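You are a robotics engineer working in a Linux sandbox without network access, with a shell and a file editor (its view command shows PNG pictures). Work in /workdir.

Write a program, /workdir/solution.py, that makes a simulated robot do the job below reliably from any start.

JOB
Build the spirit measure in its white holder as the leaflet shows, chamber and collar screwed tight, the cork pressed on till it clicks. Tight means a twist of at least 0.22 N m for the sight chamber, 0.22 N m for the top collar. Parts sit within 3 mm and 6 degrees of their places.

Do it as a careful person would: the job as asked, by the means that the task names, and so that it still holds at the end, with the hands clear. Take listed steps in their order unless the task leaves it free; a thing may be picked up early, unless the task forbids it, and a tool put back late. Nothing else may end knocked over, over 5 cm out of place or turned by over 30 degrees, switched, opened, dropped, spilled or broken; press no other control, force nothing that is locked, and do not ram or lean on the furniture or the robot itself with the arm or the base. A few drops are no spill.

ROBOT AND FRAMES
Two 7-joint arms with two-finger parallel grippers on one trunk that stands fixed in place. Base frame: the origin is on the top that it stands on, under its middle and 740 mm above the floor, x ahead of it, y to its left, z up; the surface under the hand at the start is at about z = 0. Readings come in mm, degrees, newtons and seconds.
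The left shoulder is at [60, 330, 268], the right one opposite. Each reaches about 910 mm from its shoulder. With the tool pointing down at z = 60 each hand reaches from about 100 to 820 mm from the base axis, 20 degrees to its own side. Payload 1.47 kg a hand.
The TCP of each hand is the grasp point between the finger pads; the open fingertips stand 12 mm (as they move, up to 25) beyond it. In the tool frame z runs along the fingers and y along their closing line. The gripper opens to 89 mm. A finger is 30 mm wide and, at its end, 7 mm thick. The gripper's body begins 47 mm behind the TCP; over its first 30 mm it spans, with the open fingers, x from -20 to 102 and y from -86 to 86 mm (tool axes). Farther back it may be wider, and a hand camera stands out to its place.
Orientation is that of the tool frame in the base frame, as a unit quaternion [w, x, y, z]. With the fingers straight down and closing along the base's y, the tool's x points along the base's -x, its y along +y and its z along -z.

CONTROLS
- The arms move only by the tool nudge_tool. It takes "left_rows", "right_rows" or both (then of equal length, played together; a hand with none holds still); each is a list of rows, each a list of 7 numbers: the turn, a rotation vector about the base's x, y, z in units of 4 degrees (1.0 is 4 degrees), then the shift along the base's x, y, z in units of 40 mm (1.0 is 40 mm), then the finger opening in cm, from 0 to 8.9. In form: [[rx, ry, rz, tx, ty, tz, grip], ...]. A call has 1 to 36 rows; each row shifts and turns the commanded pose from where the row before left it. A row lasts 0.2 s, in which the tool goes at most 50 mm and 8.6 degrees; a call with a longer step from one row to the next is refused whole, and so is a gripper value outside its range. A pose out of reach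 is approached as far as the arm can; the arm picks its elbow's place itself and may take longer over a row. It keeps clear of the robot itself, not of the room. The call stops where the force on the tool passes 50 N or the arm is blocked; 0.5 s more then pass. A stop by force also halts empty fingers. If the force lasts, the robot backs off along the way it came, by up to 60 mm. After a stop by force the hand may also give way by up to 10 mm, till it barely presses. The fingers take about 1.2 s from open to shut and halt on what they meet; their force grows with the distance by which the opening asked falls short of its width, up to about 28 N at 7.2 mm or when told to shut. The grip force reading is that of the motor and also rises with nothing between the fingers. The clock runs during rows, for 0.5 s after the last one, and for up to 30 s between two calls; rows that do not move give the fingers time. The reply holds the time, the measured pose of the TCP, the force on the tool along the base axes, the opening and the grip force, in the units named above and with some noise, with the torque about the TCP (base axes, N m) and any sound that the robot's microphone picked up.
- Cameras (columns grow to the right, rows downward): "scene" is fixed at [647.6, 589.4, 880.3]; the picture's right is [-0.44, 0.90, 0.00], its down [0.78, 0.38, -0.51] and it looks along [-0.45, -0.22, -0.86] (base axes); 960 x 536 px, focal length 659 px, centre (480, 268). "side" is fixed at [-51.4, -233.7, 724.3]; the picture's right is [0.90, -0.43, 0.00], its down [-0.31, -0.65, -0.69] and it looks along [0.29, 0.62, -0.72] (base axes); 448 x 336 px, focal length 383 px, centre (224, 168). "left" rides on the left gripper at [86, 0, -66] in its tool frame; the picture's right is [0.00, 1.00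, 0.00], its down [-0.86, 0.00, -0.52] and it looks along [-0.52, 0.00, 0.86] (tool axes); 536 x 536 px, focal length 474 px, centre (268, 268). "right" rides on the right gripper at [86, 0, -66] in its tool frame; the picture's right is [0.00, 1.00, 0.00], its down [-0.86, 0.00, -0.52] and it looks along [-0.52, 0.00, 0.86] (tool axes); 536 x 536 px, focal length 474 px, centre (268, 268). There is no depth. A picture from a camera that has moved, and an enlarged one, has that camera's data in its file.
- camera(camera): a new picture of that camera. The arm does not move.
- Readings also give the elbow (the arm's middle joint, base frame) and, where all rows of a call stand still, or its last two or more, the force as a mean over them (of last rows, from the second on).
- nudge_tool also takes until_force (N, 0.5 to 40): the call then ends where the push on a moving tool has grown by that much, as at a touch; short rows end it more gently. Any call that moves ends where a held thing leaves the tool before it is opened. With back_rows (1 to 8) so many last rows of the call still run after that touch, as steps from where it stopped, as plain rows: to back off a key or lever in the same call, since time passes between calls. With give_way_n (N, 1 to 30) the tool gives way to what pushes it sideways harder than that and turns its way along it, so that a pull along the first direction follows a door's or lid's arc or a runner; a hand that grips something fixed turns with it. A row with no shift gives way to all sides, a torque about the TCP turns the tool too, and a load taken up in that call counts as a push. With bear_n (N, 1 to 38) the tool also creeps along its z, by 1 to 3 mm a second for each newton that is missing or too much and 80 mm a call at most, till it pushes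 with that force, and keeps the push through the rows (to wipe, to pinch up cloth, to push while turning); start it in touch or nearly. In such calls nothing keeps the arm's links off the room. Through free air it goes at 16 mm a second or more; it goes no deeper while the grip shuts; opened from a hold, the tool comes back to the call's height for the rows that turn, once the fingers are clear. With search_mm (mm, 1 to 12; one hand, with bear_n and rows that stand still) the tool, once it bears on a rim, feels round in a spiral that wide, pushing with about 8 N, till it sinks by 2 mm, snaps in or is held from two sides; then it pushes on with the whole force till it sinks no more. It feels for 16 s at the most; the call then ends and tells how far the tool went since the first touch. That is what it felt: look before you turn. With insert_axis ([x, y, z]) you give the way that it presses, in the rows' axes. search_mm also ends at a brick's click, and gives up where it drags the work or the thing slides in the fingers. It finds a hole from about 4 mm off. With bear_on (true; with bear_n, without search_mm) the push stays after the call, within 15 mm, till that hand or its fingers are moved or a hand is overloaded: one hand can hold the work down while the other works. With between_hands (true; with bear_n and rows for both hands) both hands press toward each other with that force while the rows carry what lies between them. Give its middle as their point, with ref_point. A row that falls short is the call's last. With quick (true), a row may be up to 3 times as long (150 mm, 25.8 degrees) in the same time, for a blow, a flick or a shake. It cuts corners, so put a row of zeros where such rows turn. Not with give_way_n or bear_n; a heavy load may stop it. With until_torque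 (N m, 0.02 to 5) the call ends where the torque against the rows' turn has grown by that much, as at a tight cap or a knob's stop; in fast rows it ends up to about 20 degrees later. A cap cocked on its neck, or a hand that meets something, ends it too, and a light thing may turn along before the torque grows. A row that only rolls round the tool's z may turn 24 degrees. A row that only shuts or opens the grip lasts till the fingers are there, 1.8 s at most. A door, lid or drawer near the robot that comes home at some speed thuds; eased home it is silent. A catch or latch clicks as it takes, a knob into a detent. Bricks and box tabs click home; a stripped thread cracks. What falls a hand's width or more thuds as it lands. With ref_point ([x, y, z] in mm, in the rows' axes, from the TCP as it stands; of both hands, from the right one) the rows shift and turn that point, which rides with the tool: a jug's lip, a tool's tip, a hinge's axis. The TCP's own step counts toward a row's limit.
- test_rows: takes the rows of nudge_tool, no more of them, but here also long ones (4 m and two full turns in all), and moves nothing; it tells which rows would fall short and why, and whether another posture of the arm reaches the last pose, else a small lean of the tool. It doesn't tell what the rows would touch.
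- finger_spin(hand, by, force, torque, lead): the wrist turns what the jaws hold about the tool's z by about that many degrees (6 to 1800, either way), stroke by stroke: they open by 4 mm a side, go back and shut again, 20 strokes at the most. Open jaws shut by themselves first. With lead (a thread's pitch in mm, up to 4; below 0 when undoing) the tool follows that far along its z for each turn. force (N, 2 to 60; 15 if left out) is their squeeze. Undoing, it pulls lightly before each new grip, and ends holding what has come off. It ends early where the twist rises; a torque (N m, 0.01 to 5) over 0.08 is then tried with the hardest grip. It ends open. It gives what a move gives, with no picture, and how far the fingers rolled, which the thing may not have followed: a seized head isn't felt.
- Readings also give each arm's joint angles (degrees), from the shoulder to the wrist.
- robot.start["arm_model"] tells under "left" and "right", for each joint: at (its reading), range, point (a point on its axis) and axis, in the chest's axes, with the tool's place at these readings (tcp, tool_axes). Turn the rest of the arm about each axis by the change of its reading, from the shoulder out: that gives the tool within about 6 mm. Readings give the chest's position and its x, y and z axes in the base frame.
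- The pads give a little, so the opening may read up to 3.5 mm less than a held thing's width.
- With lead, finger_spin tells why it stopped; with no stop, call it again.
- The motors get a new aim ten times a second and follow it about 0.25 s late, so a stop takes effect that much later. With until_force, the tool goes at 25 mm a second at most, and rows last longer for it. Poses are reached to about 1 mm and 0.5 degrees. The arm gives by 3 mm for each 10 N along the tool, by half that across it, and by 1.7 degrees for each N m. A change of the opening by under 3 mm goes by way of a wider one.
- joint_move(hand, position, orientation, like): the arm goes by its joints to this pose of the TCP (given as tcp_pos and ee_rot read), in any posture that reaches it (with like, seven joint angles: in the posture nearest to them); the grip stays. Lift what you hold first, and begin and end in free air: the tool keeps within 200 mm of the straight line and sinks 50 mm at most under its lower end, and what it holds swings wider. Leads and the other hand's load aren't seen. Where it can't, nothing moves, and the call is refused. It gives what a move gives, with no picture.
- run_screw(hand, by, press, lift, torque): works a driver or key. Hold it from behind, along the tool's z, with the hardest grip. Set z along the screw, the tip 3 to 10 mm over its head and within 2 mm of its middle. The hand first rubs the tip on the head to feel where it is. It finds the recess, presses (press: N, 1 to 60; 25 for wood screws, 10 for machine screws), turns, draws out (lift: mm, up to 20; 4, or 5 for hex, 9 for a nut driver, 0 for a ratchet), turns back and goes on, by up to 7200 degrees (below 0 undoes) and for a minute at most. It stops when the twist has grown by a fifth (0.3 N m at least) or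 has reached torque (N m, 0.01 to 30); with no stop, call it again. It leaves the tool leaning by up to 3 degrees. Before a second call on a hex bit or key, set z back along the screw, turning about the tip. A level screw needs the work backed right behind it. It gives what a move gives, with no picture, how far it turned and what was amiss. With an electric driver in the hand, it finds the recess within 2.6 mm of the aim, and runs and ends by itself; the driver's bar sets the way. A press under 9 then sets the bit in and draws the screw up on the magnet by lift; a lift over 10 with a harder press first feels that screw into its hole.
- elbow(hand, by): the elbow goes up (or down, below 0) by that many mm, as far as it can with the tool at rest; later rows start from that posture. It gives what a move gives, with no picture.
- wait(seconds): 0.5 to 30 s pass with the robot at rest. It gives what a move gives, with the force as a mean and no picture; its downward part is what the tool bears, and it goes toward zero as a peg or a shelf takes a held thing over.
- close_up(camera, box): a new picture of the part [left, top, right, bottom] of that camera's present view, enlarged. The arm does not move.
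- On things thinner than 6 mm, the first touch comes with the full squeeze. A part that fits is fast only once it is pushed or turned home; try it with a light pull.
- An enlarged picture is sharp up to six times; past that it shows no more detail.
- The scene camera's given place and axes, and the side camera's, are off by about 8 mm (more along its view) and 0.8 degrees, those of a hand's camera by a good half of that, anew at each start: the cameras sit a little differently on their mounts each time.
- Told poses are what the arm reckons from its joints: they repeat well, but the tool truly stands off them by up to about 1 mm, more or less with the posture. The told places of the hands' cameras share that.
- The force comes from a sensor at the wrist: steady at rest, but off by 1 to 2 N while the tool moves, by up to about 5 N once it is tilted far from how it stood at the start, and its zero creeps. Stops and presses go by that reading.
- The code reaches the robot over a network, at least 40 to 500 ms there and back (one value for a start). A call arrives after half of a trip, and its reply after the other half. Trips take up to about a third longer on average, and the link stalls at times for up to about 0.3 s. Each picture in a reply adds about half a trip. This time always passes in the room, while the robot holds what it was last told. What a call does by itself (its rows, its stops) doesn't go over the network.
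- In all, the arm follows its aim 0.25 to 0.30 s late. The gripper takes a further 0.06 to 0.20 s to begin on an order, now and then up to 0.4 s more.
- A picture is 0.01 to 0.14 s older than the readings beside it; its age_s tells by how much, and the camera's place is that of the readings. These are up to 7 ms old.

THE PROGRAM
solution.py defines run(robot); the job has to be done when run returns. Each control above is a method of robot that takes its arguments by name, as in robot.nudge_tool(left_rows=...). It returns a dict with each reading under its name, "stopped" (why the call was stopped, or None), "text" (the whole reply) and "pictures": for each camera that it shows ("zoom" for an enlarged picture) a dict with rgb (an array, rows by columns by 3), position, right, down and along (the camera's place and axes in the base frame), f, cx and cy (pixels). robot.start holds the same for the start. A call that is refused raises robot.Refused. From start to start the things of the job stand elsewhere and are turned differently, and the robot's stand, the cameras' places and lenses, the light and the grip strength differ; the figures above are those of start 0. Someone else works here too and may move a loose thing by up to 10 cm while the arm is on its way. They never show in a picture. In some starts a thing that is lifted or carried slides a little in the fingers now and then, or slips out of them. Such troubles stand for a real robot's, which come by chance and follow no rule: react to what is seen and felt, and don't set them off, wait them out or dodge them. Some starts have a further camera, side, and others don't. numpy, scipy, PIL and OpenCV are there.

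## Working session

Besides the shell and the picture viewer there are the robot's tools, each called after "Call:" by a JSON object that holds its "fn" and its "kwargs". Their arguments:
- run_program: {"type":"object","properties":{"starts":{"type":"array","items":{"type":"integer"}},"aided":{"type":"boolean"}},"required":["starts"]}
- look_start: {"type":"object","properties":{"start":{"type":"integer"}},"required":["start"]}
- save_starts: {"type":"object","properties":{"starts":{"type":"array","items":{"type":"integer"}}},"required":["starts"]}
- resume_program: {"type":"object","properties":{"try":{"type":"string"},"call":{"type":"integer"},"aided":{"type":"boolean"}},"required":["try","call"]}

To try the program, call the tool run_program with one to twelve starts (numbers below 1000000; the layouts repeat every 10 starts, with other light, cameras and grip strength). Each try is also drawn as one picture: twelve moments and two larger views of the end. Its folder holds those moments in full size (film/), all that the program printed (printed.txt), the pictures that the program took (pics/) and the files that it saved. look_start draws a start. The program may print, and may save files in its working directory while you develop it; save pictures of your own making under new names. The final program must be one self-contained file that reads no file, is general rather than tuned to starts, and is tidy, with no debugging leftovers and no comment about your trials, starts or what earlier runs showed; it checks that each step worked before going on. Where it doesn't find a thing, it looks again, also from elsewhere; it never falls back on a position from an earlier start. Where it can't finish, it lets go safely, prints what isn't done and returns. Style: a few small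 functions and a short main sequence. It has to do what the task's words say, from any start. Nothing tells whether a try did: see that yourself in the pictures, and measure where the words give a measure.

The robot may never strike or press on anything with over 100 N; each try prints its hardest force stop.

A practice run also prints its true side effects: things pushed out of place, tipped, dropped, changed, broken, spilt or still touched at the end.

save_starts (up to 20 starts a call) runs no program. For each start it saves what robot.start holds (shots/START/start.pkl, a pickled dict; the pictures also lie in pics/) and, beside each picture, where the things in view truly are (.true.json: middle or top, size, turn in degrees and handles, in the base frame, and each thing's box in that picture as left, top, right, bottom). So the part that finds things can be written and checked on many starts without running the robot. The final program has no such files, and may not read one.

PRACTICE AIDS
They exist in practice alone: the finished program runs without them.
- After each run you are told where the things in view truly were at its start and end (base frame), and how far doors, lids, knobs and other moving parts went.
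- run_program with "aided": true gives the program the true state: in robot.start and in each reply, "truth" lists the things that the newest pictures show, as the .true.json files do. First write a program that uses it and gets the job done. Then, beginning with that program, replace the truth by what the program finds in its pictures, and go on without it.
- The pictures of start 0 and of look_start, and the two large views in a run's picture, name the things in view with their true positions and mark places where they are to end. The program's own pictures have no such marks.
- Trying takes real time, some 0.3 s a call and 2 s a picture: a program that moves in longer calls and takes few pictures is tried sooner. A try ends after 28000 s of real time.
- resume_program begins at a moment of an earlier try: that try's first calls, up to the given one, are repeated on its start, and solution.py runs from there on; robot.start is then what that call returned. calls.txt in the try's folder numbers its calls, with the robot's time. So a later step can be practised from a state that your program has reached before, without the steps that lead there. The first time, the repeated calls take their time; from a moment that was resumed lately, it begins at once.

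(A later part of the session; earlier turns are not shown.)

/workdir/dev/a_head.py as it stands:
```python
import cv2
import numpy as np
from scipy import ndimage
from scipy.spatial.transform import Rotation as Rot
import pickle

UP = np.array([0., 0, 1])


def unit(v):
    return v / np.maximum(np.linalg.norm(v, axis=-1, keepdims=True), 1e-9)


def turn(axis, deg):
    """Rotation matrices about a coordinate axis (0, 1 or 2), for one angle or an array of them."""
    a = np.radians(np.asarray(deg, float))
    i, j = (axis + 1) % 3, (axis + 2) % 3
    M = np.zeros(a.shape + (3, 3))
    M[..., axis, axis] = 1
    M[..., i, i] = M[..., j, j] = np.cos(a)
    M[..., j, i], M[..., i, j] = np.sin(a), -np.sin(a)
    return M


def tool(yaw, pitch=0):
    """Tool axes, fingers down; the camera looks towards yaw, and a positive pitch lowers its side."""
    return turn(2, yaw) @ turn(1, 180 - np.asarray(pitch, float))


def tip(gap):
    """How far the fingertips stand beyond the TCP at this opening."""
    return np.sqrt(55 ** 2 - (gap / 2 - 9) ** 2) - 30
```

View /workdir/runs/020_start0/film.png

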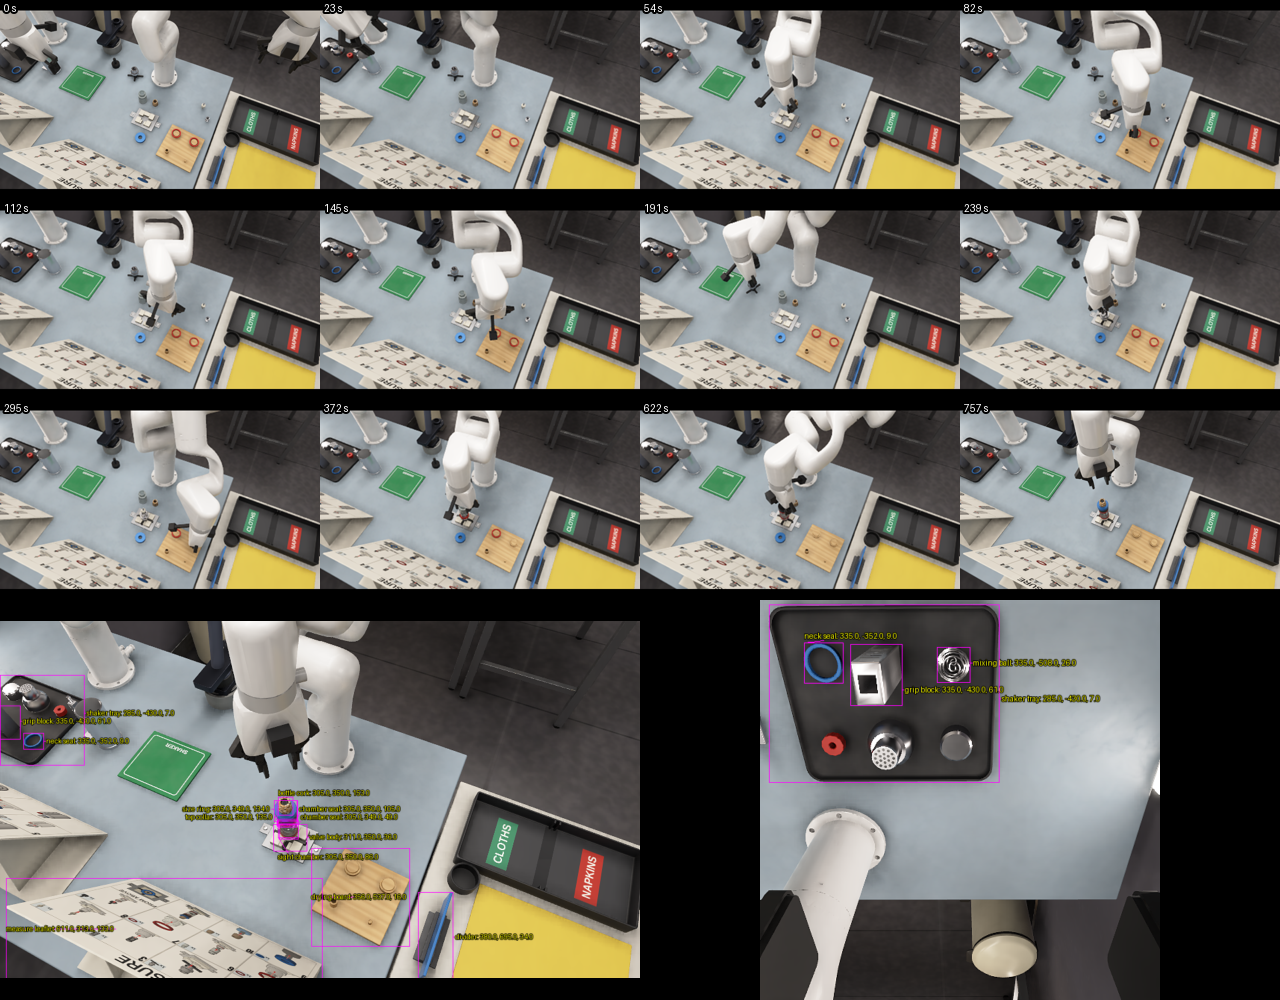

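```bash
cd /workdir; grep -v "^    #" runs/020_start0/log.txt | cut -c1-190
```

```text
LOCATE holder call 2 t=4 real=2
  SEARCH holder [(0.29, 306, 350, 0), (0.2, 52, 324, 0), (0.19, 308, 370, 0), (0.18, 312, 328, 0)]
  FIT find_holder[0.7,0.66,0.7] holder v1 m=0.70 p=[303.8 349.9   0. ] d=[-2.8 -0.6  0. ] lean=0.0 yaw=-0 
  MOUNT [   -9.  -403. -1093.     8.     3.   -16.]
  SEARCH lower seal [(0.57, 318, 580, 0), (0.53, 314, 500, 0), (0.07, 300, 602, 0), (0.03, 292, 482, 0)]
  FIT inspect[0.64,0.64] lower seal v5 m=0.64 p=[317.5 579.4  17.9] d=[-0.3 -0.3 -0.1] lean=0.8 yaw=0 ERR=[-0.5 -0.6 -0.1] tilt=0
  SEARCH upper seal [(0.53, 314, 500, 0), (0.07, 300, 602, 0), (0.03, 292, 482, 0), (0.03, 344, 598, 0)]
  FIT inspect[0.74,0.74] upper seal v7 m=0.74 p=[312.5 499.5  18. ] d=[-1.2 -0.2 -0. ] lean=0.6 yaw=-0 ERR=[-1.5 -0.5 -0. ] tilt=0
  SEARCH size ring [(0.34, 388, 366, 0), (0.06, 220, 296, 0), (0.04, 386, 386, 0), (-0.02, 308, 408, 0)]
  FIT inspect[0.75,0.75] size ring v9 m=0.75 p=[387.3 369.9  -0.3] d=[-0.8  3.9 -0.3] lean=0.3 yaw=-0 ERR=[-1.7 -0.1 -0.8] tilt=0
  SEARCH cork [(0.42, 214, 356, 0), (0.26, 400, 494, 0), (0.26, 414, 466, 95), (0.25, 288, 478, 95)]
  FIT inspect[0.61,0.61] cork v11 m=0.61 p=[215.1 356.2   0.1] d=[1.2 0.2 0.1] lean=0.3 yaw=0 ERR=[-0.9  0.2  0.1] tilt=0
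  SEARCH plunger [(0.51, 146, 558, 0), (0.29, 432, 528, 90), (0.29, 278, 548, 90), (0.27, 330, 350, 0)]
  FIT inspect[0.73,0.74] plunger v13 m=0.74 p=[146.  557.9  -0.2] d=[-0.  -0.2 -0.2] lean=0.2 yaw=0 ERR=[-0.9 -0.1 -0.2] tilt=0
  SEARCH valve body [(0.38, 114, 200, 0), (0.28, 220, 298, 0), (0.24, 312, 350, 90), (0.23, 282, 386, 0)]
  FIT inspect[0.58,0.51,0.56,0.52,0.59] valve body v15 m=0.59 p=[113.3 199.6   0.4] d=[-0.1 -0.3  0.4] lean=0.5 yaw=19 ERR=[-1.4 -0.4  0.3] tilt=0
  SEARCH top collar [(0.48, 96, 78, 0), (0.21, 14, 28, 100), (0.2, -24, 28, 100), (0.19, 220, 296, 0)]
  FIT inspect[0.61,0.62] top collar v17 m=0.62 p=[95.8 78.9  0.5] d=[-0.2  1.   0.5] lean=0.4 yaw=0 ERR=[-1.  -0.1  0.5] tilt=0
  SEARCH sight chamber [(0.4, 220, 296, 0), (0.26, 296, 324, 90), (0.26, 322, 372, 90), (0.26, 322, 344, 90)]
  FIT inspect[0.59,0.59] sight chamber v19 m=0.59 p=[220.1 296.4   0.2] d=[0.5 0.7 0.2] lean=0.1 yaw=0 ERR=[-0.9  0.3  0.2] tilt=0
  SEARCH spring [(0.35, 192, 596, 0), (0.29, 282, 392, 90), (0.28, 138, 198, 90), (0.27, 118, 86, 90)]
  FIT inspect[0.51,0.5,0.51,0.51] spring v21 m=0.51 p=[194.6 595.2  -0.7] d=[ 0.  -0.3 -0.7] lean=1.1 yaw=-114 ERR=[-1.3 -0.1 -0.7] tilt=0
ADD valve body call 84 t=151 real=108
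PICK valve body call 84 t=151 real=108
  FIT pick valve body v23 m=0.70 p=[113.3 199.6   0. ] d=[-0.  0.  0.] lean=0.0 yaw=19 ERR=[-1.7 -0.3  0. ] tilt=0
  FIT check_grip valve body v24 m=0.67 p=[121.3 183.6  82. ] d=[ 0.2 -0.2 -0. ] lean=0.4 yaw=21 ERR=[-0.7 -0.3  0. ] tilt=0
SET_DOWN  call 97 t=171 real=120
  FIT check_grip valve body v25 m=0.66 p=[236.2 137.   48.2] d=[-0.3  0.1  0. ] lean=0.5 yaw=64 ERR=[-0.7 -0.4  0.2] tilt=0
PICK valve body call 106 t=184 real=130
  FIT pick valve body v26 m=0.66 p=[223.6 139.6   0.1] d=[-0.3 -0.3  0.1] lean=0.0 yaw=66 ERR=[-1.8 -0.5  0.1] tilt=0
  FIT check_grip valve body v27 m=0.70 p=[223.7 140.   85. ] d=[0.  0.1 0. ] lean=0.7 yaw=65 ERR=[-0.6 -0.5  0. ] tilt=0
PUT_ON valve body call 116 t=199 real=140
  FIT check_grip valve body v28 m=0.72 p=[302.6 349.8  48.8] d=[-0.3  0.4  0.1] lean=0.8 yaw=-2 ERR=[-1.8  0.3 -0.3] tilt=0
  FIT check_grip valve body v29 m=0.71 p=[303.5 349.4  27. ] d=[-0.1 -0.   0. ] lean=0.4 yaw=0 ERR=[-1.1  0.2  0. ] tilt=0
  FIT sight_base holder v30 m=0.69 p=[303.6 349.7   0.1] d=[-0.2 -0.2  0.1] lean=0.1 yaw=0 
FIX valve body call 127 t=214 real=152
  FIT measure[0.68,0.61,0.66,0.62,0.68] valve body v31 m=0.68 p=[303.4 349.4   5.8] d=[-0.2 -0.3 -0.3] lean=0.2 yaw=-0 ERR=[-1.1  0.3 -0.2] tilt=0
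ADD spring call 129 t=216 real=154
PICK spring call 129 t=216 real=154
  FIT pick spring v32 m=0.56 p=[194.7 594.4   0.4] d=[ 0.1 -0.8  0.4] lean=0.0 yaw=-113 ERR=[-1.3 -0.6  0.4] tilt=0
  FIT check_grip spring v33 m=0.60 p=[194.3 593.5  84.9] d=[-0.1  0.1 -0. ] lean=0.4 yaw=-100 ERR=[-0.7 -1.5  0.9] tilt=0
PUT_ON spring call 141 t=233 real=165
  FIT check_grip spring v34 m=0.60 p=[303.  348.8  95.7] d=[-0. -0.  0.] lean=0.3 yaw=-160 ERR=[-0.9 -0.3  0.7] tilt=0
  FIT check_grip spring v35 m=0.65 p=[302.2 349.   74. ] d=[-0.  0.  0.] lean=0.4 yaw=-156 ERR=[-1.7 -0.   1. ] tilt=0
  FIT sight_base valve body v36 m=0.60 p=[303.5 349.3   6.3] d=[ 0.1 -0.1  0.3] lean=0.1 yaw=-0 ERR=[-1.1  0.3  0.3] tilt=0
FIX spring call 151 t=247 real=175
  FIT measure[0.59,0.7,0.69,0.68] spring v37 m=0.68 p=[302.8 348.8  52.7] d=[-0.8 -0.5  0.4] lean=0.3 yaw=180 ERR=[-2.2 -0.3  0.7] tilt=0
ADD plunger call 153 t=249 real=177
PICK plunger call 153 t=249 real=177
  FIT pick plunger v38 m=0.70 p=[146.  557.4   0.1] d=[-0.  -0.5  0.1] lean=0.0 yaw=-0 ERR=[-1.  -0.6  0.1] tilt=0
  FIT check_grip plunger v39 m=0.63 p=[145.6 558.4  84. ] d=[0.1 0.  0. ] lean=2.3 yaw=-0 ERR=[-1.7 -0.5 -0. ] tilt=2
PUT_ON plunger call 165 t=266 real=188
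  FIT check_grip plunger v40 m=0.60 p=[301.8 347.6 108.7] d=[ 0. -0.  0.] lean=0.5 yaw=-60 ERR=[-1.1 -0.2 -0.3] tilt=2
  FIT check_grip plunger v41 m=0.64 p=[302.2 348.   87. ] d=[-0. -0. -0.] lean=0.2 yaw=-60 ERR=[-0.7 -0.1 -0. ] tilt=1
  FIT sight_base spring v42 m=0.62 p=[303.2 349.   52.2] d=[0.4 0.2 0.2] lean=0.3 yaw=180 ERR=[-1.8 -0.1  0.2] tilt=0
FIX plunger call 175 t=280 real=198
  FIT measure[0.73,0.74] plunger v43 m=0.74 p=[303.1 348.2  57.9] d=[-0.1 -0.7 -0.3] lean=0.0 yaw=180 ERR=[-1.9  0.2 -0.1] tilt=0
ADD lower seal call 177 t=282 real=200
PICK lower seal call 177 t=282 real=200
  FIT pick lower seal v44 m=0.75 p=[317.5 579.1  17.9] d=[-0.  -0.3 -0.1] lean=0.0 yaw=0 ERR=[-0.5 -0.9 -0.1] tilt=0
  FIT check_grip lower seal v45 m=0.78 p=[317.3 578.2 101.2] d=[-0.  0. -0.] lean=0.3 yaw=105 ERR=[-0.7 -0.8  0.2] tilt=0
PUT_ON lower seal call 188 t=297 real=209
  FIT check_grip lower seal v46 m=0.81 p=[302.4 349.2 138.1] d=[ 0.  0. -0.] lean=0.3 yaw=60 ERR=[-1.6  0.2  0.1] tilt=0
  FIT check_grip lower seal v47 m=0.69 p=[302.6 348.9  74. ] d=[ 0.  0. -0.] lean=0.2 yaw=60 ERR=[-1.4 -0.2 -0. ] tilt=0
  FIT sight_base valve body v48 m=0.59 p=[303.5 349.2   5.8] d=[ 0.  -0.1 -0.2] lean=0.1 yaw=0 ERR=[-1.1  0.2 -0.2] tilt=0
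  FIT check_grip lower seal v49 m=0.61 p=[302.7 348.9  63.1] d=[ 0.  0. -0.] lean=3.5 yaw=60 ERR=[-1.4 -0.2  0.1] tilt=4
  FIT check_grip lower seal v50 m=0.55 p=[303.1 348.8  59.8] d=[ 0.  0. -0.] lean=6.6 yaw=60 ERR=[-1.  -0.5 -0.2] tilt=7
  FIT check_grip lower seal v51 m=0.48 p=[303.  348.8  51.4] d=[ 0.  0. -0.] lean=0.4 yaw=60 ERR=[-1.  -0.2 -0.6] tilt=1
  FIT check_grip lower seal v52 m=0.48 p=[303.  348.8  51.4] d=[ 0.  0. -0.] lean=0.4 yaw=60 ERR=[-1.  -0.2 -0.6] tilt=1
FIX lower seal call 201 t=315 real=228
  FIT measure[0.68,0.68] lower seal v53 m=0.68 p=[302.8 348.9  45.8] d=[-0.7 -0.3 -0. ] lean=0.4 yaw=0 ERR=[-1.2 -0.1 -0.2] tilt=0
ADD sight chamber call 203 t=317 real=230
PICK sight chamber call 203 t=317 real=230
  FIT pick sight chamber v54 m=0.65 p=[220.3 295.9   0. ] d=[ 0.2 -0.5  0. ] lean=0.0 yaw=-0 ERR=[-0.7 -0.1  0. ] tilt=0
  FIT check_grip sight chamber v55 m=0.63 p=[238.  290.8  82.1] d=[-0. -0.  0.] lean=0.3 yaw=-0 ERR=[-0.9 -0.4  0.1] tilt=0
SET_DOWN  call 216 t=337 real=244
  FIT check_grip sight chamber v56 m=0.66 p=[291.1 203.1  48. ] d=[-0.  0. -0.] lean=0.1 yaw=-15 ERR=[-0.8 -0.9 -0. ] tilt=0
PICK sight chamber call 224 t=351 real=254
  FIT pick sight chamber v57 m=0.65 p=[279.9 209.9  -0.2] d=[-0.4 -0.3 -0.2] lean=0.0 yaw=-15 ERR=[-1.1 -0.1 -0.2] tilt=0
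  FIT check_grip sight chamber v58 m=0.65 p=[280.  208.8  84.5] d=[-0. -0.  0.] lean=0.3 yaw=-15 ERR=[-0.9 -0.3  0.5] tilt=0
PUT_ON sight chamber call 234 t=365 real=264
  FIT check_grip sight chamber v59 m=0.66 p=[303.4 349.2 138.1] d=[0. 0. 0.] lean=0.4 yaw=15 ERR=[-1.3 -0.8  0.1] tilt=0
  FIT check_grip sight chamber v60 m=0.65 p=[302.7 348.9  73.6] d=[-0.  0. -0.] lean=0.4 yaw=15 ERR=[-1.  -0.1 -0.4] tilt=0
  FIT sight_base valve body v61 m=0.63 p=[303.5 348.4   5.9] d=[ 0.1 -0.8 -0.1] lean=0.3 yaw=-0 ERR=[-0.9 -0.5 -0.1] tilt=0
FIX sight chamber call 243 t=378 real=276
SCREW sight chamber call 244 t=379 real=276
  FIT measure[0.67,0.67] sight chamber v62 m=0.67 p=[303.8 350.2  51.8] d=[ 0.   1.6 -0.1] lean=0.0 yaw=-0 ERR=[-1.2  0.2 -0.2] tilt=0
ADD upper seal call 247 t=456 real=340
PICK upper seal call 247 t=456 real=340
  FIT pick upper seal v63 m=0.75 p=[312.7 499.6  17.7] d=[ 0.2  0.1 -0.3] lean=0.0 yaw=0 ERR=[-1.3 -0.4 -0.3] tilt=0
  FIT check_grip upper seal v64 m=0.73 p=[311.3 497.8 104.4] d=[-0. -0.  0.] lean=1.0 yaw=75 ERR=[-1.6 -2.1  1.4] tilt=0
PUT_ON upper seal call 259 t=473 real=351
  FIT check_grip upper seal v65 m=0.73 p=[303.2 349.3 149.3] d=[-0.  0. -0.] lean=0.5 yaw=120 ERR=[-0.8 -1.7  1.3] tilt=1
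  FIT check_grip upper seal v66 m=0.79 p=[303.4 349.4 128.1] d=[-0. -0. -0.] lean=0.4 yaw=120 ERR=[-0.6 -1.6  2.1] tilt=1
  FIT sight_base valve body v67 m=0.58 p=[303.6 348.5   6.2] d=[0.1 0.1 0.1] lean=0.1 yaw=-0 ERR=[-1.  -1.5  0.2] tilt=0
  FIT check_grip upper seal v68 m=0.75 p=[303.2 348.9 115.6] d=[ 0. -0.  0.] lean=8.9 yaw=120 ERR=[-1.  -0.8  0.6] tilt=9
  FIT check_grip upper seal v69 m=0.75 p=[303.3 348.6 113.9] d=[-0.  0. -0.] lean=0.4 yaw=120 ERR=[-0.7 -1.4  0.9] tilt=1
  FIT check_grip upper seal v70 m=0.69 p=[303.5 348.5 108.1] d=[-0.  0. -0.] lean=0.4 yaw=120 ERR=[-0.5 -1.5  1.1] tilt=1
FIX upper seal call 273 t=490 real=371
  FIT measure[0.71,0.71] upper seal v71 m=0.71 p=[304.2 349.8 101.9] d=[ 0.7 -0.1 -0.2] lean=0.3 yaw=-0 ERR=[-0.8 -0.2 -0.1] tilt=0
ADD top collar call 275 t=492 real=372
PICK top collar call 275 t=492 real=372
  FIT pick top collar v72 m=0.77 p=[95.7 79.2  0.2] d=[-0.1  0.3  0.2] lean=0.0 yaw=-0 ERR=[-1.3  0.2  0.2] tilt=0
  FIT check_grip top collar v73 m=0.73 p=[106.6  85.4  84.1] d=[ 0.  0. -0.] lean=0.4 yaw=0 ERR=[-1.6  0.2  1.1] tilt=0
SET_DOWN  call 287 t=509 real=384
  FIT check_grip top collar v74 m=0.73 p=[231.9 142.   49.5] d=[-0. -0. -0.] lean=0.2 yaw=-15 ERR=[-1.1 -0.   0.5] tilt=0
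PICK top collar call 296 t=523 real=394
  FIT pick top collar v75 m=0.72 p=[223.6 139.4   0.1] d=[-1.  -0.5  0.1] lean=0.0 yaw=-15 ERR=[-1.4  0.4  0.1] tilt=0
  FIT check_grip top collar v76 m=0.80 p=[223.4 139.   85. ] d=[ 0.  0. -0.] lean=0.1 yaw=-15 ERR=[-0.6  0.   1. ] tilt=0
PUT_ON top collar call 307 t=539 real=405
  FIT check_grip top collar v77 m=0.78 p=[302.9 350.  149.9] d=[-0. -0.  0.] lean=0.2 yaw=45 ERR=[-1.   0.1 -0.1] tilt=0
  FIT check_grip top collar v78 m=0.77 p=[302.7 350.  128. ] d=[ 0.  0. -0.] lean=0.3 yaw=45 ERR=[-1.4 -0.1  0. ] tilt=0
  FIT sight_base valve body v79 m=0.55 p=[303.7 350.1   6. ] d=[ 0.1  1.6 -0.1] lean=0.5 yaw=0 ERR=[-0.9 -0.1 -0. ] tilt=0
  FIT check_grip top collar v80 m=0.76 p=[302.4 349.7 127.6] d=[-0. -0.  0.] lean=0.1 yaw=45 ERR=[-1.6 -0.2  0.6] tilt=0
  FIT sight_base valve body v81 m=0.44 p=[304.5 350.7   7.2] d=[0.8 0.5 1.1] lean=0.3 yaw=1 ERR=[-0.2  1.6 -8.7] tilt=0
FIX top collar call 322 t=557 real=429
SCREW top collar call 323 t=558 real=430
  FIT measure[0.73,0.73] top collar v82 m=0.73 p=[303.8 350.2 108.3] d=[-0.2 -1.3 -0.8] lean=0.6 yaw=1 ERR=[-1.3 -0.   0.3] tilt=0
ADD size ring call 327 t=649 real=524
PICK size ring call 327 t=649 real=524
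  FIT pick size ring v83 m=0.80 p=[387.5 369.5   0.2] d=[ 0.2 -0.4  0.2] lean=0.0 yaw=-0 ERR=[-1.5 -0.5 -0.3] tilt=0
  FIT check_grip size ring v84 m=0.77 p=[387.3 368.7  84.3] d=[ 0. -0.  0.] lean=0.2 yaw=0 ERR=[-0.7 -0.4 -0.2] tilt=0
PUT_ON size ring call 340 t=667 real=536
  FIT check_grip size ring v85 m=0.79 p=[302.9 349.6 193. ] d=[-0.  0.  0.] lean=0.2 yaw=0 ERR=[-1.  -0.4 -0.5] tilt=0
  FIT check_grip size ring v86 m=0.81 p=[303.6 349.8 170.4] d=[ 0. -0.  0.] lean=0.2 yaw=0 ERR=[-1.3 -0.2 -0.1] tilt=0
  FIT sight_base valve body v87 m=0.58 p=[303.9 349.9   7.1] d=[-0.6 -0.8  0.2] lean=0.1 yaw=1 ERR=[-0.6 -0.   1.1] tilt=0
FIX size ring call 350 t=682 real=550
  FIT measure[0.73,0.73] size ring v88 m=0.73 p=[304.3 349.  128.5] d=[ 0.6 -0.8  0.3] lean=0.1 yaw=1 ERR=[-0.7 -0.  -0. ] tilt=0
ADD cork call 352 t=684 real=552
PICK cork call 352 t=684 real=552
  FIT pick cork v89 m=0.76 p=[214.4 356.2   0.5] d=[-0.7 -0.1  0.5] lean=0.0 yaw=-0 ERR=[-1.6  0.2  0.5] tilt=0
  FIT check_grip cork v90 m=0.74 p=[213.1 382.6  79.8] d=[-0.  0. -0.] lean=0.7 yaw=-0 ERR=[-0.7  0.5 -0.2] tilt=0
SET_DOWN  call 364 t=702 real=563
  FIT check_grip cork v91 m=0.74 p=[295.6 219.5  46.9] d=[-0.  0.  0.] lean=0.3 yaw=-60 ERR=[-1.4  0.5 -0.1] tilt=0
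PICK cork call 374 t=720 real=578
  FIT pick cork v92 m=0.67 p=[279.1 210.   -0.3] d=[-1.  -0.3 -0.3] lean=0.0 yaw=-60 ERR=[-0.9 -0.  -0.3] tilt=0
  FIT check_grip cork v93 m=0.75 p=[279.  210.5  83.9] d=[ 0. -0. -0.] lean=0.2 yaw=-60 ERR=[-1.   0.4 -0.1] tilt=0
PUT_ON cork call 387 t=739 real=591
  FIT check_grip cork v94 m=0.74 p=[302.7 349.7 192.7] d=[ 0.  0. -0.] lean=0.3 yaw=-15 ERR=[-1.3  0.6 -0.3] tilt=0
  FIT check_grip cork v95 m=0.75 p=[302.8 349.3 169.9] d=[-0. -0.  0.] lean=0.4 yaw=-15 ERR=[-1.2  0.2 -0.1] tilt=0
  FIT sight_base valve body v96 m=0.67 p=[303.4 350.3   6.9] d=[-0.5  0.4  0. ] lean=0.2 yaw=1 ERR=[-2.1  0.4  0.9] tilt=0
FIX cork call 397 t=753 real=607
  FIT measure[0.76,0.76] cork v97 m=0.76 p=[303.7 349.8 139.8] d=[ 0.3 -0.3  0.4] lean=0.4 yaw=1 ERR=[-1.3 -0.3 -0.2] tilt=0
END t=757 real=610 calls=400
```

```bash
cd /workdir && wc -l src/*.py && cat tools/mk.sh && cat src/a_head.py src/b_shapes.py src/c_arm.py src/d_room.py
```

```text
   57 src/a_head.py
  141 src/b_shapes.py
   92 src/c_arm.py
   48 src/d_room.py
  116 src/e_hand.py
  133 src/f_eye.py
  132 src/g_find.py
   94 src/h_look.py
  105 src/i_grip.py
  188 src/j_build.py
   67 src/x_dev.py
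 1173 total
#!/bin/bash
# mk.sh [extra files]: development build; mk.sh final: the clean program
cd /workdir
if [ "$1" = final ]; then cat src/[a-j]_*.py > solution.py; else cat src/[a-j]_*.py src/x_dev.py "$@" > solution.py; fi
python3 -m py_compile solution.py && python3 -m pyflakes solution.py 2>/dev/null | head
"""Builds the spirit measure in its holder with the left arm and its hand camera. Lengths in mm, angles in degrees."""
from dataclasses import dataclass, field
from itertools import product

import cv2
import numpy as np
from scipy import ndimage
from scipy.spatial import cKDTree
from scipy.spatial.transform import Rotation as Rot

UP = np.array([0., 0, 1])
STUB = 18  # how high the seals lie on the drying board's stubs
TIGHT = .3  # N m
SURE, LIKELY = .5, .37  # shares of a thing's edges that a picture has to show
norm = np.linalg.norm


class Trouble(Exception):
    """A step did not go as it should."""


def unit(v):
    return v / np.maximum(norm(v, axis=-1, keepdims=True), 1e-9)


def turn(axis, deg):
    """Rotation matrices about a coordinate axis (0, 1 or 2), for one angle or an array of them."""
    a = np.radians(np.asarray(deg, float))
    i, j = (axis + 1) % 3, (axis + 2) % 3
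    M = np.zeros(a.shape + (3, 3))
    M[..., axis, axis] = 1
    M[..., i, i] = M[..., j, j] = np.cos(a)
    M[..., j, i], M[..., i, j] = np.sin(a), -np.sin(a)
    return M


def spin(vector):
    return Rot.from_rotvec(vector, degrees=True).as_matrix()


def heading(v):
    return np.degrees(np.arctan2(v[1], v[0]))


def lean(R):
    """The angle between a frame's z and the vertical."""
    return np.degrees(np.arccos(np.clip(R[..., 2, 2], -1, 1)))


def grid(*axes):
    return np.stack(np.meshgrid(*axes, indexing='ij'), -1).reshape(-1, len(axes)).astype(float)


def short(have, want):
    """A cost that grows from 0 to 1 as a margin shrinks from what is wanted to nothing."""
    return np.maximum(0, 1 - have / want) ** 2


# ---------------------------------------------------------------- the things of the job

class Shape:
    """A solid made of an outline of (radius, height) turned about z, and of boxes between two corners.

    Bands are painted circles, and rolls are turns about z in which it looks much the same.
    """

    def __init__(self, outline=(), boxes=(), bands=(), clear=False, rolls=(0,)):
        self.outline, self.boxes = np.reshape(outline, (-1, 2)), np.sort(np.reshape(boxes, (-1, 2, 3)), 1)
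        self.circles, self.clear, self.rolls = np.vstack([self.outline, np.reshape(bands, (-1, 2))]), clear, rolls
        self.section = np.zeros((300, 100), np.uint8)
        if len(outline):
            cv2.fillPoly(self.section, [np.round((self.outline + [0, 2]) * 4).astype(np.int32)], 1)
            self.section = cv2.erode(self.section, np.ones((3, 3)))
        self.rims = self.edges(np.array([300., 0, 0]), 2)[0]
        P = grid(*(np.arange(a + .6, b, 2.1) for a, b in zip(self.rims.min(0), self.rims.max(0))))
        self.cloud = np.random.default_rng(0).permutation(P[self.inside(P)])
        self.middle, self.height = self.cloud.mean(0), self.rims[:, 2].max()
        self.size = 2 * norm(self.rims - self.middle, axis=1).max()

    def inside(self, P):
        r, z = np.minimum(np.hypot(P[..., 0], P[..., 1]) * 4 + .5, 99), np.clip(P[..., 2] * 4 + 8.5, 0, 299)
        hit = self.section[z.astype(int), r.astype(int)] > 0
        for low, high in self.boxes:
            hit |= np.all((P > low + .2) & (P < high - .2), -1)
        return hit

    def edges(self, eye, pace):
        """Points on the rims, creases and side contours as seen from eye, and the edges' directions there."""
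        P, T, lines = [], [], []
        for r, z in self.circles[self.circles[:, 0] > 0]:
            ring = turn(2, np.linspace(0, 360, int(6.3 * r / pace) + 3, endpoint=False))
            P.append(r * ring[..., 0] + z * UP)
            T.append(ring[..., 1])
        for (r, z), (r2, z2) in zip(self.outline[:-1], self.outline[1:]):
            if z2 - z > 2.5 and r > 0:
                aside = np.degrees(np.arccos(np.clip((r + (r2 - r) / (z2 - z) * (eye[2] - z)) / norm(eye[:2]), -1, 1)))
                lines += [(r * u + z * UP, r2 * u + z2 * UP) for u in turn(2, heading(eye) + aside * np.array([1, -1]))[..., 0]]
        for box, axis, i, j in product(self.boxes, range(3), (0, 1), (0, 1)):
            lines.append([box[np.roll([k, i, j], axis), [0, 1, 2]] for k in (0, 1)])
        for a, b in lines:
            n = int(norm(b - a) / pace) + 1
            P.append(a + (np.arange(n)[:, None] + .5) / n * (b - a))
            T.append(np.tile(unit(b - a), (n, 1)))
        return np.vstack(P), np.vstack(T)


class Coil(Shape):
    """A spring of round wire with flat end turns."""

    def __init__(self, radius, wire, turns, height):
        self.radius, self.wire = radius, wire
        self.turns, self.rise = (0, .6, turns - .6, turns), (wire, wire, height - wire, height - wire)
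        super().__init__(rolls=(0, 120, 240))

    def inside(self, P):
        t = np.arctan2(P[..., 1:2], P[..., :1]) / (2 * np.pi) + np.arange(self.turns[-1] + 1)
        above = np.abs(P[..., 2:] - np.interp(t, self.turns, self.rise, -9, -9)).min(-1)
        return np.hypot(norm(P[..., :2], axis=-1) - self.radius, above) < self.wire - .1

    def edges(self, eye, pace):
        t = np.arange(0, self.turns[-1], pace / (6.3 * self.radius))
        P = self.radius * turn(2, 360 * t)[..., 0] + np.interp(t, self.turns, self.rise)[:, None] * UP
        T = unit(np.gradient(P, axis=0))
        side = self.wire * unit(np.cross(T, eye - P))
        return np.vstack([P + side, P - side]), np.vstack([T, T])


@dataclass(eq=False)
class Thing:
    """A shape with its foot at p and the axes R, and what the job needs to know of it."""

    name: str
    shape: Shape
    tint: tuple = ()  # mean lightness, redness and greenness against the table's, and the spread of the lightness
    tilts: tuple = (0,)  # the angles at which it can rest
    width: float = 0
    hold: tuple = (0, 0)  # the heights between which it is gripped
    squeeze: float = 8
    seat: float = 0  # the height of its foot when built in
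    base: 'Thing' = None  # what it goes onto or into
    fixing: str = ''
    p: np.ndarray = None
    R: np.ndarray = field(default_factory=lambda: np.eye(3))
    squash: np.ndarray = field(default_factory=lambda: np.ones(3))

    def world(self, P):
        return P * self.squash @ self.R.T + self.p

    def local(self, P):
        return (P - self.p) @ self.R / self.squash

    @property
    def middle(self):
        return self.world(self.shape.middle)

    @property
    def floor(self):
        return self.world(self.shape.rims)[:, 2].min()

    @property
    def top(self):
        return self.world(self.shape.rims)[:, 2].max()


def washer(outer, inner, height, bevel):
    return Shape([(inner + bevel, 0), (outer - .4, 0), (outer, .4), (outer, height - .4), (outer - .4, height),
                  (inner + bevel, height), (inner, height - bevel), (inner, bevel)])


def make_holder():
    half = [[(5.1, 13, 6), (29.8, 33.8, 18.9)], [(-29.8, 13, 6), (-5.1, 33.8, 18.9)],
            [(13.1, 5.1, 6), (29.8, 13, 18.9)], [(-11.5, 49.5, 0), (11.5, 71.7, 3.2)]]
    whole = [[(-39.5, -49.5, 0), (39.5, 49.5, 6)], [(-29.8, -13, 6), (-13.1, 13, 18.9)]]
    return Thing('holder', Shape(boxes=np.vstack([whole, half, np.multiply(half, [1, -1, 1])]), rolls=(0, 180)), (.15, .13, 0, .15))


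def make_parts(holder):
    """The parts in the leaflet's order."""
    shape = Shape([(0, 0), (11, 0), (12, 1), (12, 14), (10.8, 14), (10.8, 27), (19, 30), (19, 40), (14.4, 40), (14.4, 58.4),
                   (12.8, 60), (9.8, 60), (8.6, 58.8), (8.6, 45), (0, 45)],
                  [[(-3.2, -38.8, 0), (3.2, 38.8, 7.2)], [(0, -3.2, 0), (31.8, 3.2, 7.2)]], rolls=(0, 90, 180, 270))
    body = Thing('valve body', shape, (-.2, .09, -.02, .28), (0, 90), 28.8, (40, 60), 8, 6, holder)
    spring = Thing('spring', Coil(6.5, 1, 6.85, 26), (-.41, .07, -.01, .27), (0, 90), 15, (15, 26), 4, 52, body)
    shape = Shape([(0, 0), (3, 0), (4, 1.2), (4, 20), (9, 20), (9, 31.2), (2.9, 33), (2.9, 48.5), (1.8, 50), (0, 50)])
    plunger = Thing('plunger', shape, (-.02, .16, 0, .15), (0, 90), 18, (20, 31), 4, 58, spring)
    shape = Shape([(15.1, 0), (19.1, 0), (19.1, 50), (14.4, 50), (14.4, 66.4), (12.8, 68), (10.5, 68), (10.5, 46), (15.1, 46)],
                  bands=[(19.2, 2), (19.2, 3.6), (19.2, 45), (19.2, 46.6)], clear=True)
    chamber = Thing('sight chamber', shape, (-.19, .07, .01, .15), (0, 90, 180), 38.2, (28, 50), 8, 52, body, 'thread')
    lower_seal, upper_seal = (Thing(name, washer(19.6, 15.05, 6, .8), (-.56, 1, -.31, .14), (0,), 39.2, (-7.3, 6), 1.4, seat, base, 'rubber')
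                              for name, seat, base in (('lower seal', 46, body), ('upper seal', 102, chamber)))
    shape = Shape([(15.5, 0), (20, 0), (20, 19), (19, 20), (7, 20), (7, 52), (5.5, 54), (0, 54), (0, 16), (15.5, 16)])
    collar = Thing('top collar', shape, (-.82, .1, -.01, .2), (0, 100), 40, (1.5, 19), 8, 108, chamber, 'thread')
    ring = Thing('size ring', washer(22, 7.6, 11, 1), (-.28, -.6, .03, .18), (0,), 44, (0, 11), 6, 128, collar)
    shape = Shape([(7.5, 0), (13, 0), (10.85, 26), (7.5, 26)])
    cork = Thing('cork', shape, (-.47, .44, .02, .31), (0, 95, 180), 25.3, (1.5, 26), 8, 139.4, collar, 'click')
    return [body, spring, plunger, lower_seal, chamber, upper_seal, collar, ring, cork]



# ---------------------------------------------------------------- the arm

def tool(yaw, pitch=0):
    """Tool axes, fingers down; the camera looks towards yaw, and a positive pitch lowers its side."""
    return turn(2, yaw) @ turn(1, 180 - np.asarray(pitch, float))


def tip(gap):
    """How far the fingertips stand beyond the TCP at this opening."""
    return np.sqrt(55 ** 2 - (gap / 2 - 9) ** 2) - 30


def retreat(R):
    """The way out of a grasp: up, and back along a leaning tool."""
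    return unit(UP - R[:, 2])


def gripper(gap):
    """Spheres (x, y, z, radius) in the tool frame that cover the gripper at this opening."""
    y, z = gap / 2, tip(gap)
    half = [(x, y + 3.5, z - d, 3.5) for x in (-11.5, -4, 4, 11.5) for d in (3.5, 11, 20, 34)]
    half += [(0, y + 6, z - 15, 7.5), (0, y + 6, z - 28, 7.5), (0, y + 11, z - 46, 13), (0, 42 + .39 * gap, -46 - .25 * gap, 13),
             (0, 24, -75, 30), (0, 15, -110, 37), (-42, 6, -90, 17), (-42, 6, -112, 17)]
    middle = [(87, 0, -80, 20), (55, 0, -105, 12), (0, 0, -150, 45), (0, 0, -200, 45), (0, 0, -247, 48)]
    return np.vstack([half, np.multiply(half, [1, -1, 1, 1]), middle])


class Arm:
    """Kinematics of one arm, from the model that the robot gives."""

    def __init__(self, start, side):
        model = start['arm_model'][side]
        self.range = np.array(model['range'])
        R, t, points, axes = np.eye(3), np.array(start['chest position'], float), [], []
        for p, a, at in zip(np.array(model['point']), unit(np.array(model['axis'])), model['at']):
            points.append(R @ p + t)
            axes.append(R @ a)
            R, t = R @ spin(-a * at), t + R @ (p - spin(-a * at) @ p)
        self.shoulder, self.upper, self.fore = points[1], points[3] - points[1], points[5] - points[3]
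        self.hand, self.axes = R @ model['tcp'] + t - points[5], np.round(R @ np.array(model['tool_axes']).T)
        self.sign = np.round(np.sum(axes, axis=1))

    def frames(self, q):
        """Shoulder axis, elbow, wrist, TCP and tool axes for joint angles q."""
        Rs = [np.eye(3)]
        for i in range(7):
            Rs.append(Rs[-1] @ turn(2 - i % 2, q[..., i] * self.sign[i]))
        elbow = self.shoulder + Rs[3] @ self.upper
        wrist = elbow + Rs[4] @ self.fore
        return Rs[1][..., 1], elbow, wrist, wrist + Rs[6] @ self.hand, Rs[7] @ self.axes

    def postures(self, p, R):
        """Joint angles that give this tool pose with the wrist unflipped, for each step of the last joint."""
        def slant(v):
            return np.degrees(np.arctan2(v[..., 0], v[..., 2]))
        q7, found = np.arange(-171., 172, 2), []
        R6 = R @ self.axes.T @ turn(2, -q7)
        d = p - R6 @ self.hand - self.shoulder
        a, b, span, d = norm(self.upper), norm(self.fore), norm(d, axis=1), unit(d)
        with np.errstate(invalid='ignore', divide='ignore'):
            q4 = np.degrees(np.arccos((span ** 2 - a * a - b * b) / (2 * a * b))) + slant(self.upper) - slant(self.fore)
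            bend = q4 - slant(self.upper + turn(1, q4) @ self.fore)
            along = np.sum(d * R6[..., 1], 1, keepdims=True)
            across = unit(R6[..., 1] - along * d)
            c = -along / np.tan(np.radians(bend))[:, None] / np.sqrt(1 - along ** 2)
            for side, k in product((1, -1), (1, -1)):
                e = c * across + side * np.sqrt(1 - c * c) * np.cross(d, across)
                R4 = np.stack([e, np.cross(d, e), d], -1) @ turn(1, bend)
                S, W = R4 @ turn(1, -q4), R4.transpose(0, 2, 1) @ R6
                q123 = np.degrees([np.arctan2(k * S[:, 1, 2], k * S[:, 0, 2]), k * np.arccos(S[:, 2, 2]),
                                   np.arctan2(k * S[:, 2, 1], -k * S[:, 2, 0])])
                q56 = np.degrees([np.arctan2(-W[:, 0, 1], W[:, 1, 1]), np.arctan2(-W[:, 2, 0], W[:, 2, 2])])
                found.append(np.vstack([q123, q4, q56, q7]).T * self.sign)
            q = np.vstack(found)
            return q[np.all((q > self.range[:, 0]) & (q < self.range[:, 1]), 1) & np.all(np.abs(q[:, [2, 4]]) < 100, 1)]

    def own_gap(self, q):
        """Room to spare between the hand and the arm's own column and shoulder."""
        side, _, wrist, p, R = self.frames(q)
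        spots = np.array([[0, 0, 0], [0, 55, -60], [0, -55, -60], [86, 0, -66], [0, 0, -110], [0, 0, -170], [0, 0, -247]])
        P = np.concatenate([p[:, None] + spots @ R.transpose(0, 2, 1), wrist[:, None]], 1) - self.shoulder
        column = norm(P * [1, 1, 0] + np.maximum(P, 0) * UP, axis=2)
        bulge = norm(P + 80 * side[:, None], axis=2) + 10
        return (np.minimum(column, bulge) - [100, 80, 80, 98, 130, 130, 130, 145]).min(1)

    def strain(self, q):
        """How awkward postures are: near a joint's end or the arm's own body, or with the elbow low or far aside."""
        room = np.minimum(q - self.range[:, 0], self.range[:, 1] - q)
        return (4 * short(room, np.array([25, 25, 25, 15, 20, 20, 25])).sum(1) + 4 * short(self.own_gap(q), 30)
                + short(self.frames(q)[1][:, 2] - 420, 100) + (q[:, [2, 4]] ** 2).sum(1) / 70 ** 2)

CELLS = grid(np.arange(-200, 760, 2), np.arange(-400, 1000, 2), [0]).reshape(480, 700, 3)


def cell(P):
    """Where the places P lie in a chart of the table."""
    return tuple(np.clip(np.round((P[..., k] - CELLS[0, 0, k]) / 2), 0, CELLS.shape[k] - 1).astype(int) for k in (0, 1))


def distance_to(chart):
    return 2 * ndimage.distance_transform_edt(~chart) if chart.any() else np.full(chart.shape, 999.)


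def footprint(thing, margin):
    chart = np.zeros(CELLS.shape[:2], bool)
    chart[cell(thing.world(thing.shape.cloud))] = True
    return ndimage.binary_fill_holes(distance_to(chart) <= margin)


class Room:
    """What the arms must keep clear of: the known things, the robot's mast, and whatever is not seen to be flat.

    The unknown is taken to rise like a steep hill from its edge, up to the leaflet's height.
    """

    def __init__(self, things):
        self.things, self.bare = things, np.zeros(CELLS.shape[:2], bool)
        self.chart(self.bare)

    def known(self, but=None):
        return [thing for thing in self.things if thing is not but and thing.p is not None]

    def chart(self, flat):
        for thing in self.known():
            flat = flat | footprint(thing, 10 + 3 * np.clip(thing.floor, 0, 8))
        self.inland = distance_to(flat) - distance_to(~flat)

    def gap(self, P, but=None):
        """About how far the points P are from anything but the table and one thing."""
        z = P[..., 2]
        gap = np.maximum((z - 1.4 * self.inland[cell(P)]) / 1.72, z - 275)
        gap = np.minimum(gap, np.maximum(norm(P[..., :2], axis=-1) - np.where(z < 130, 85, 35), z - 900))
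        clouds = [thing.world(thing.shape.cloud) for thing in self.known(but)]
        if clouds:
            tree = cKDTree(np.vstack(clouds), balanced_tree=False)
            gap = np.minimum(gap, tree.query(P, eps=.1, distance_upper_bound=110)[0] - 1.5)
        return gap
```

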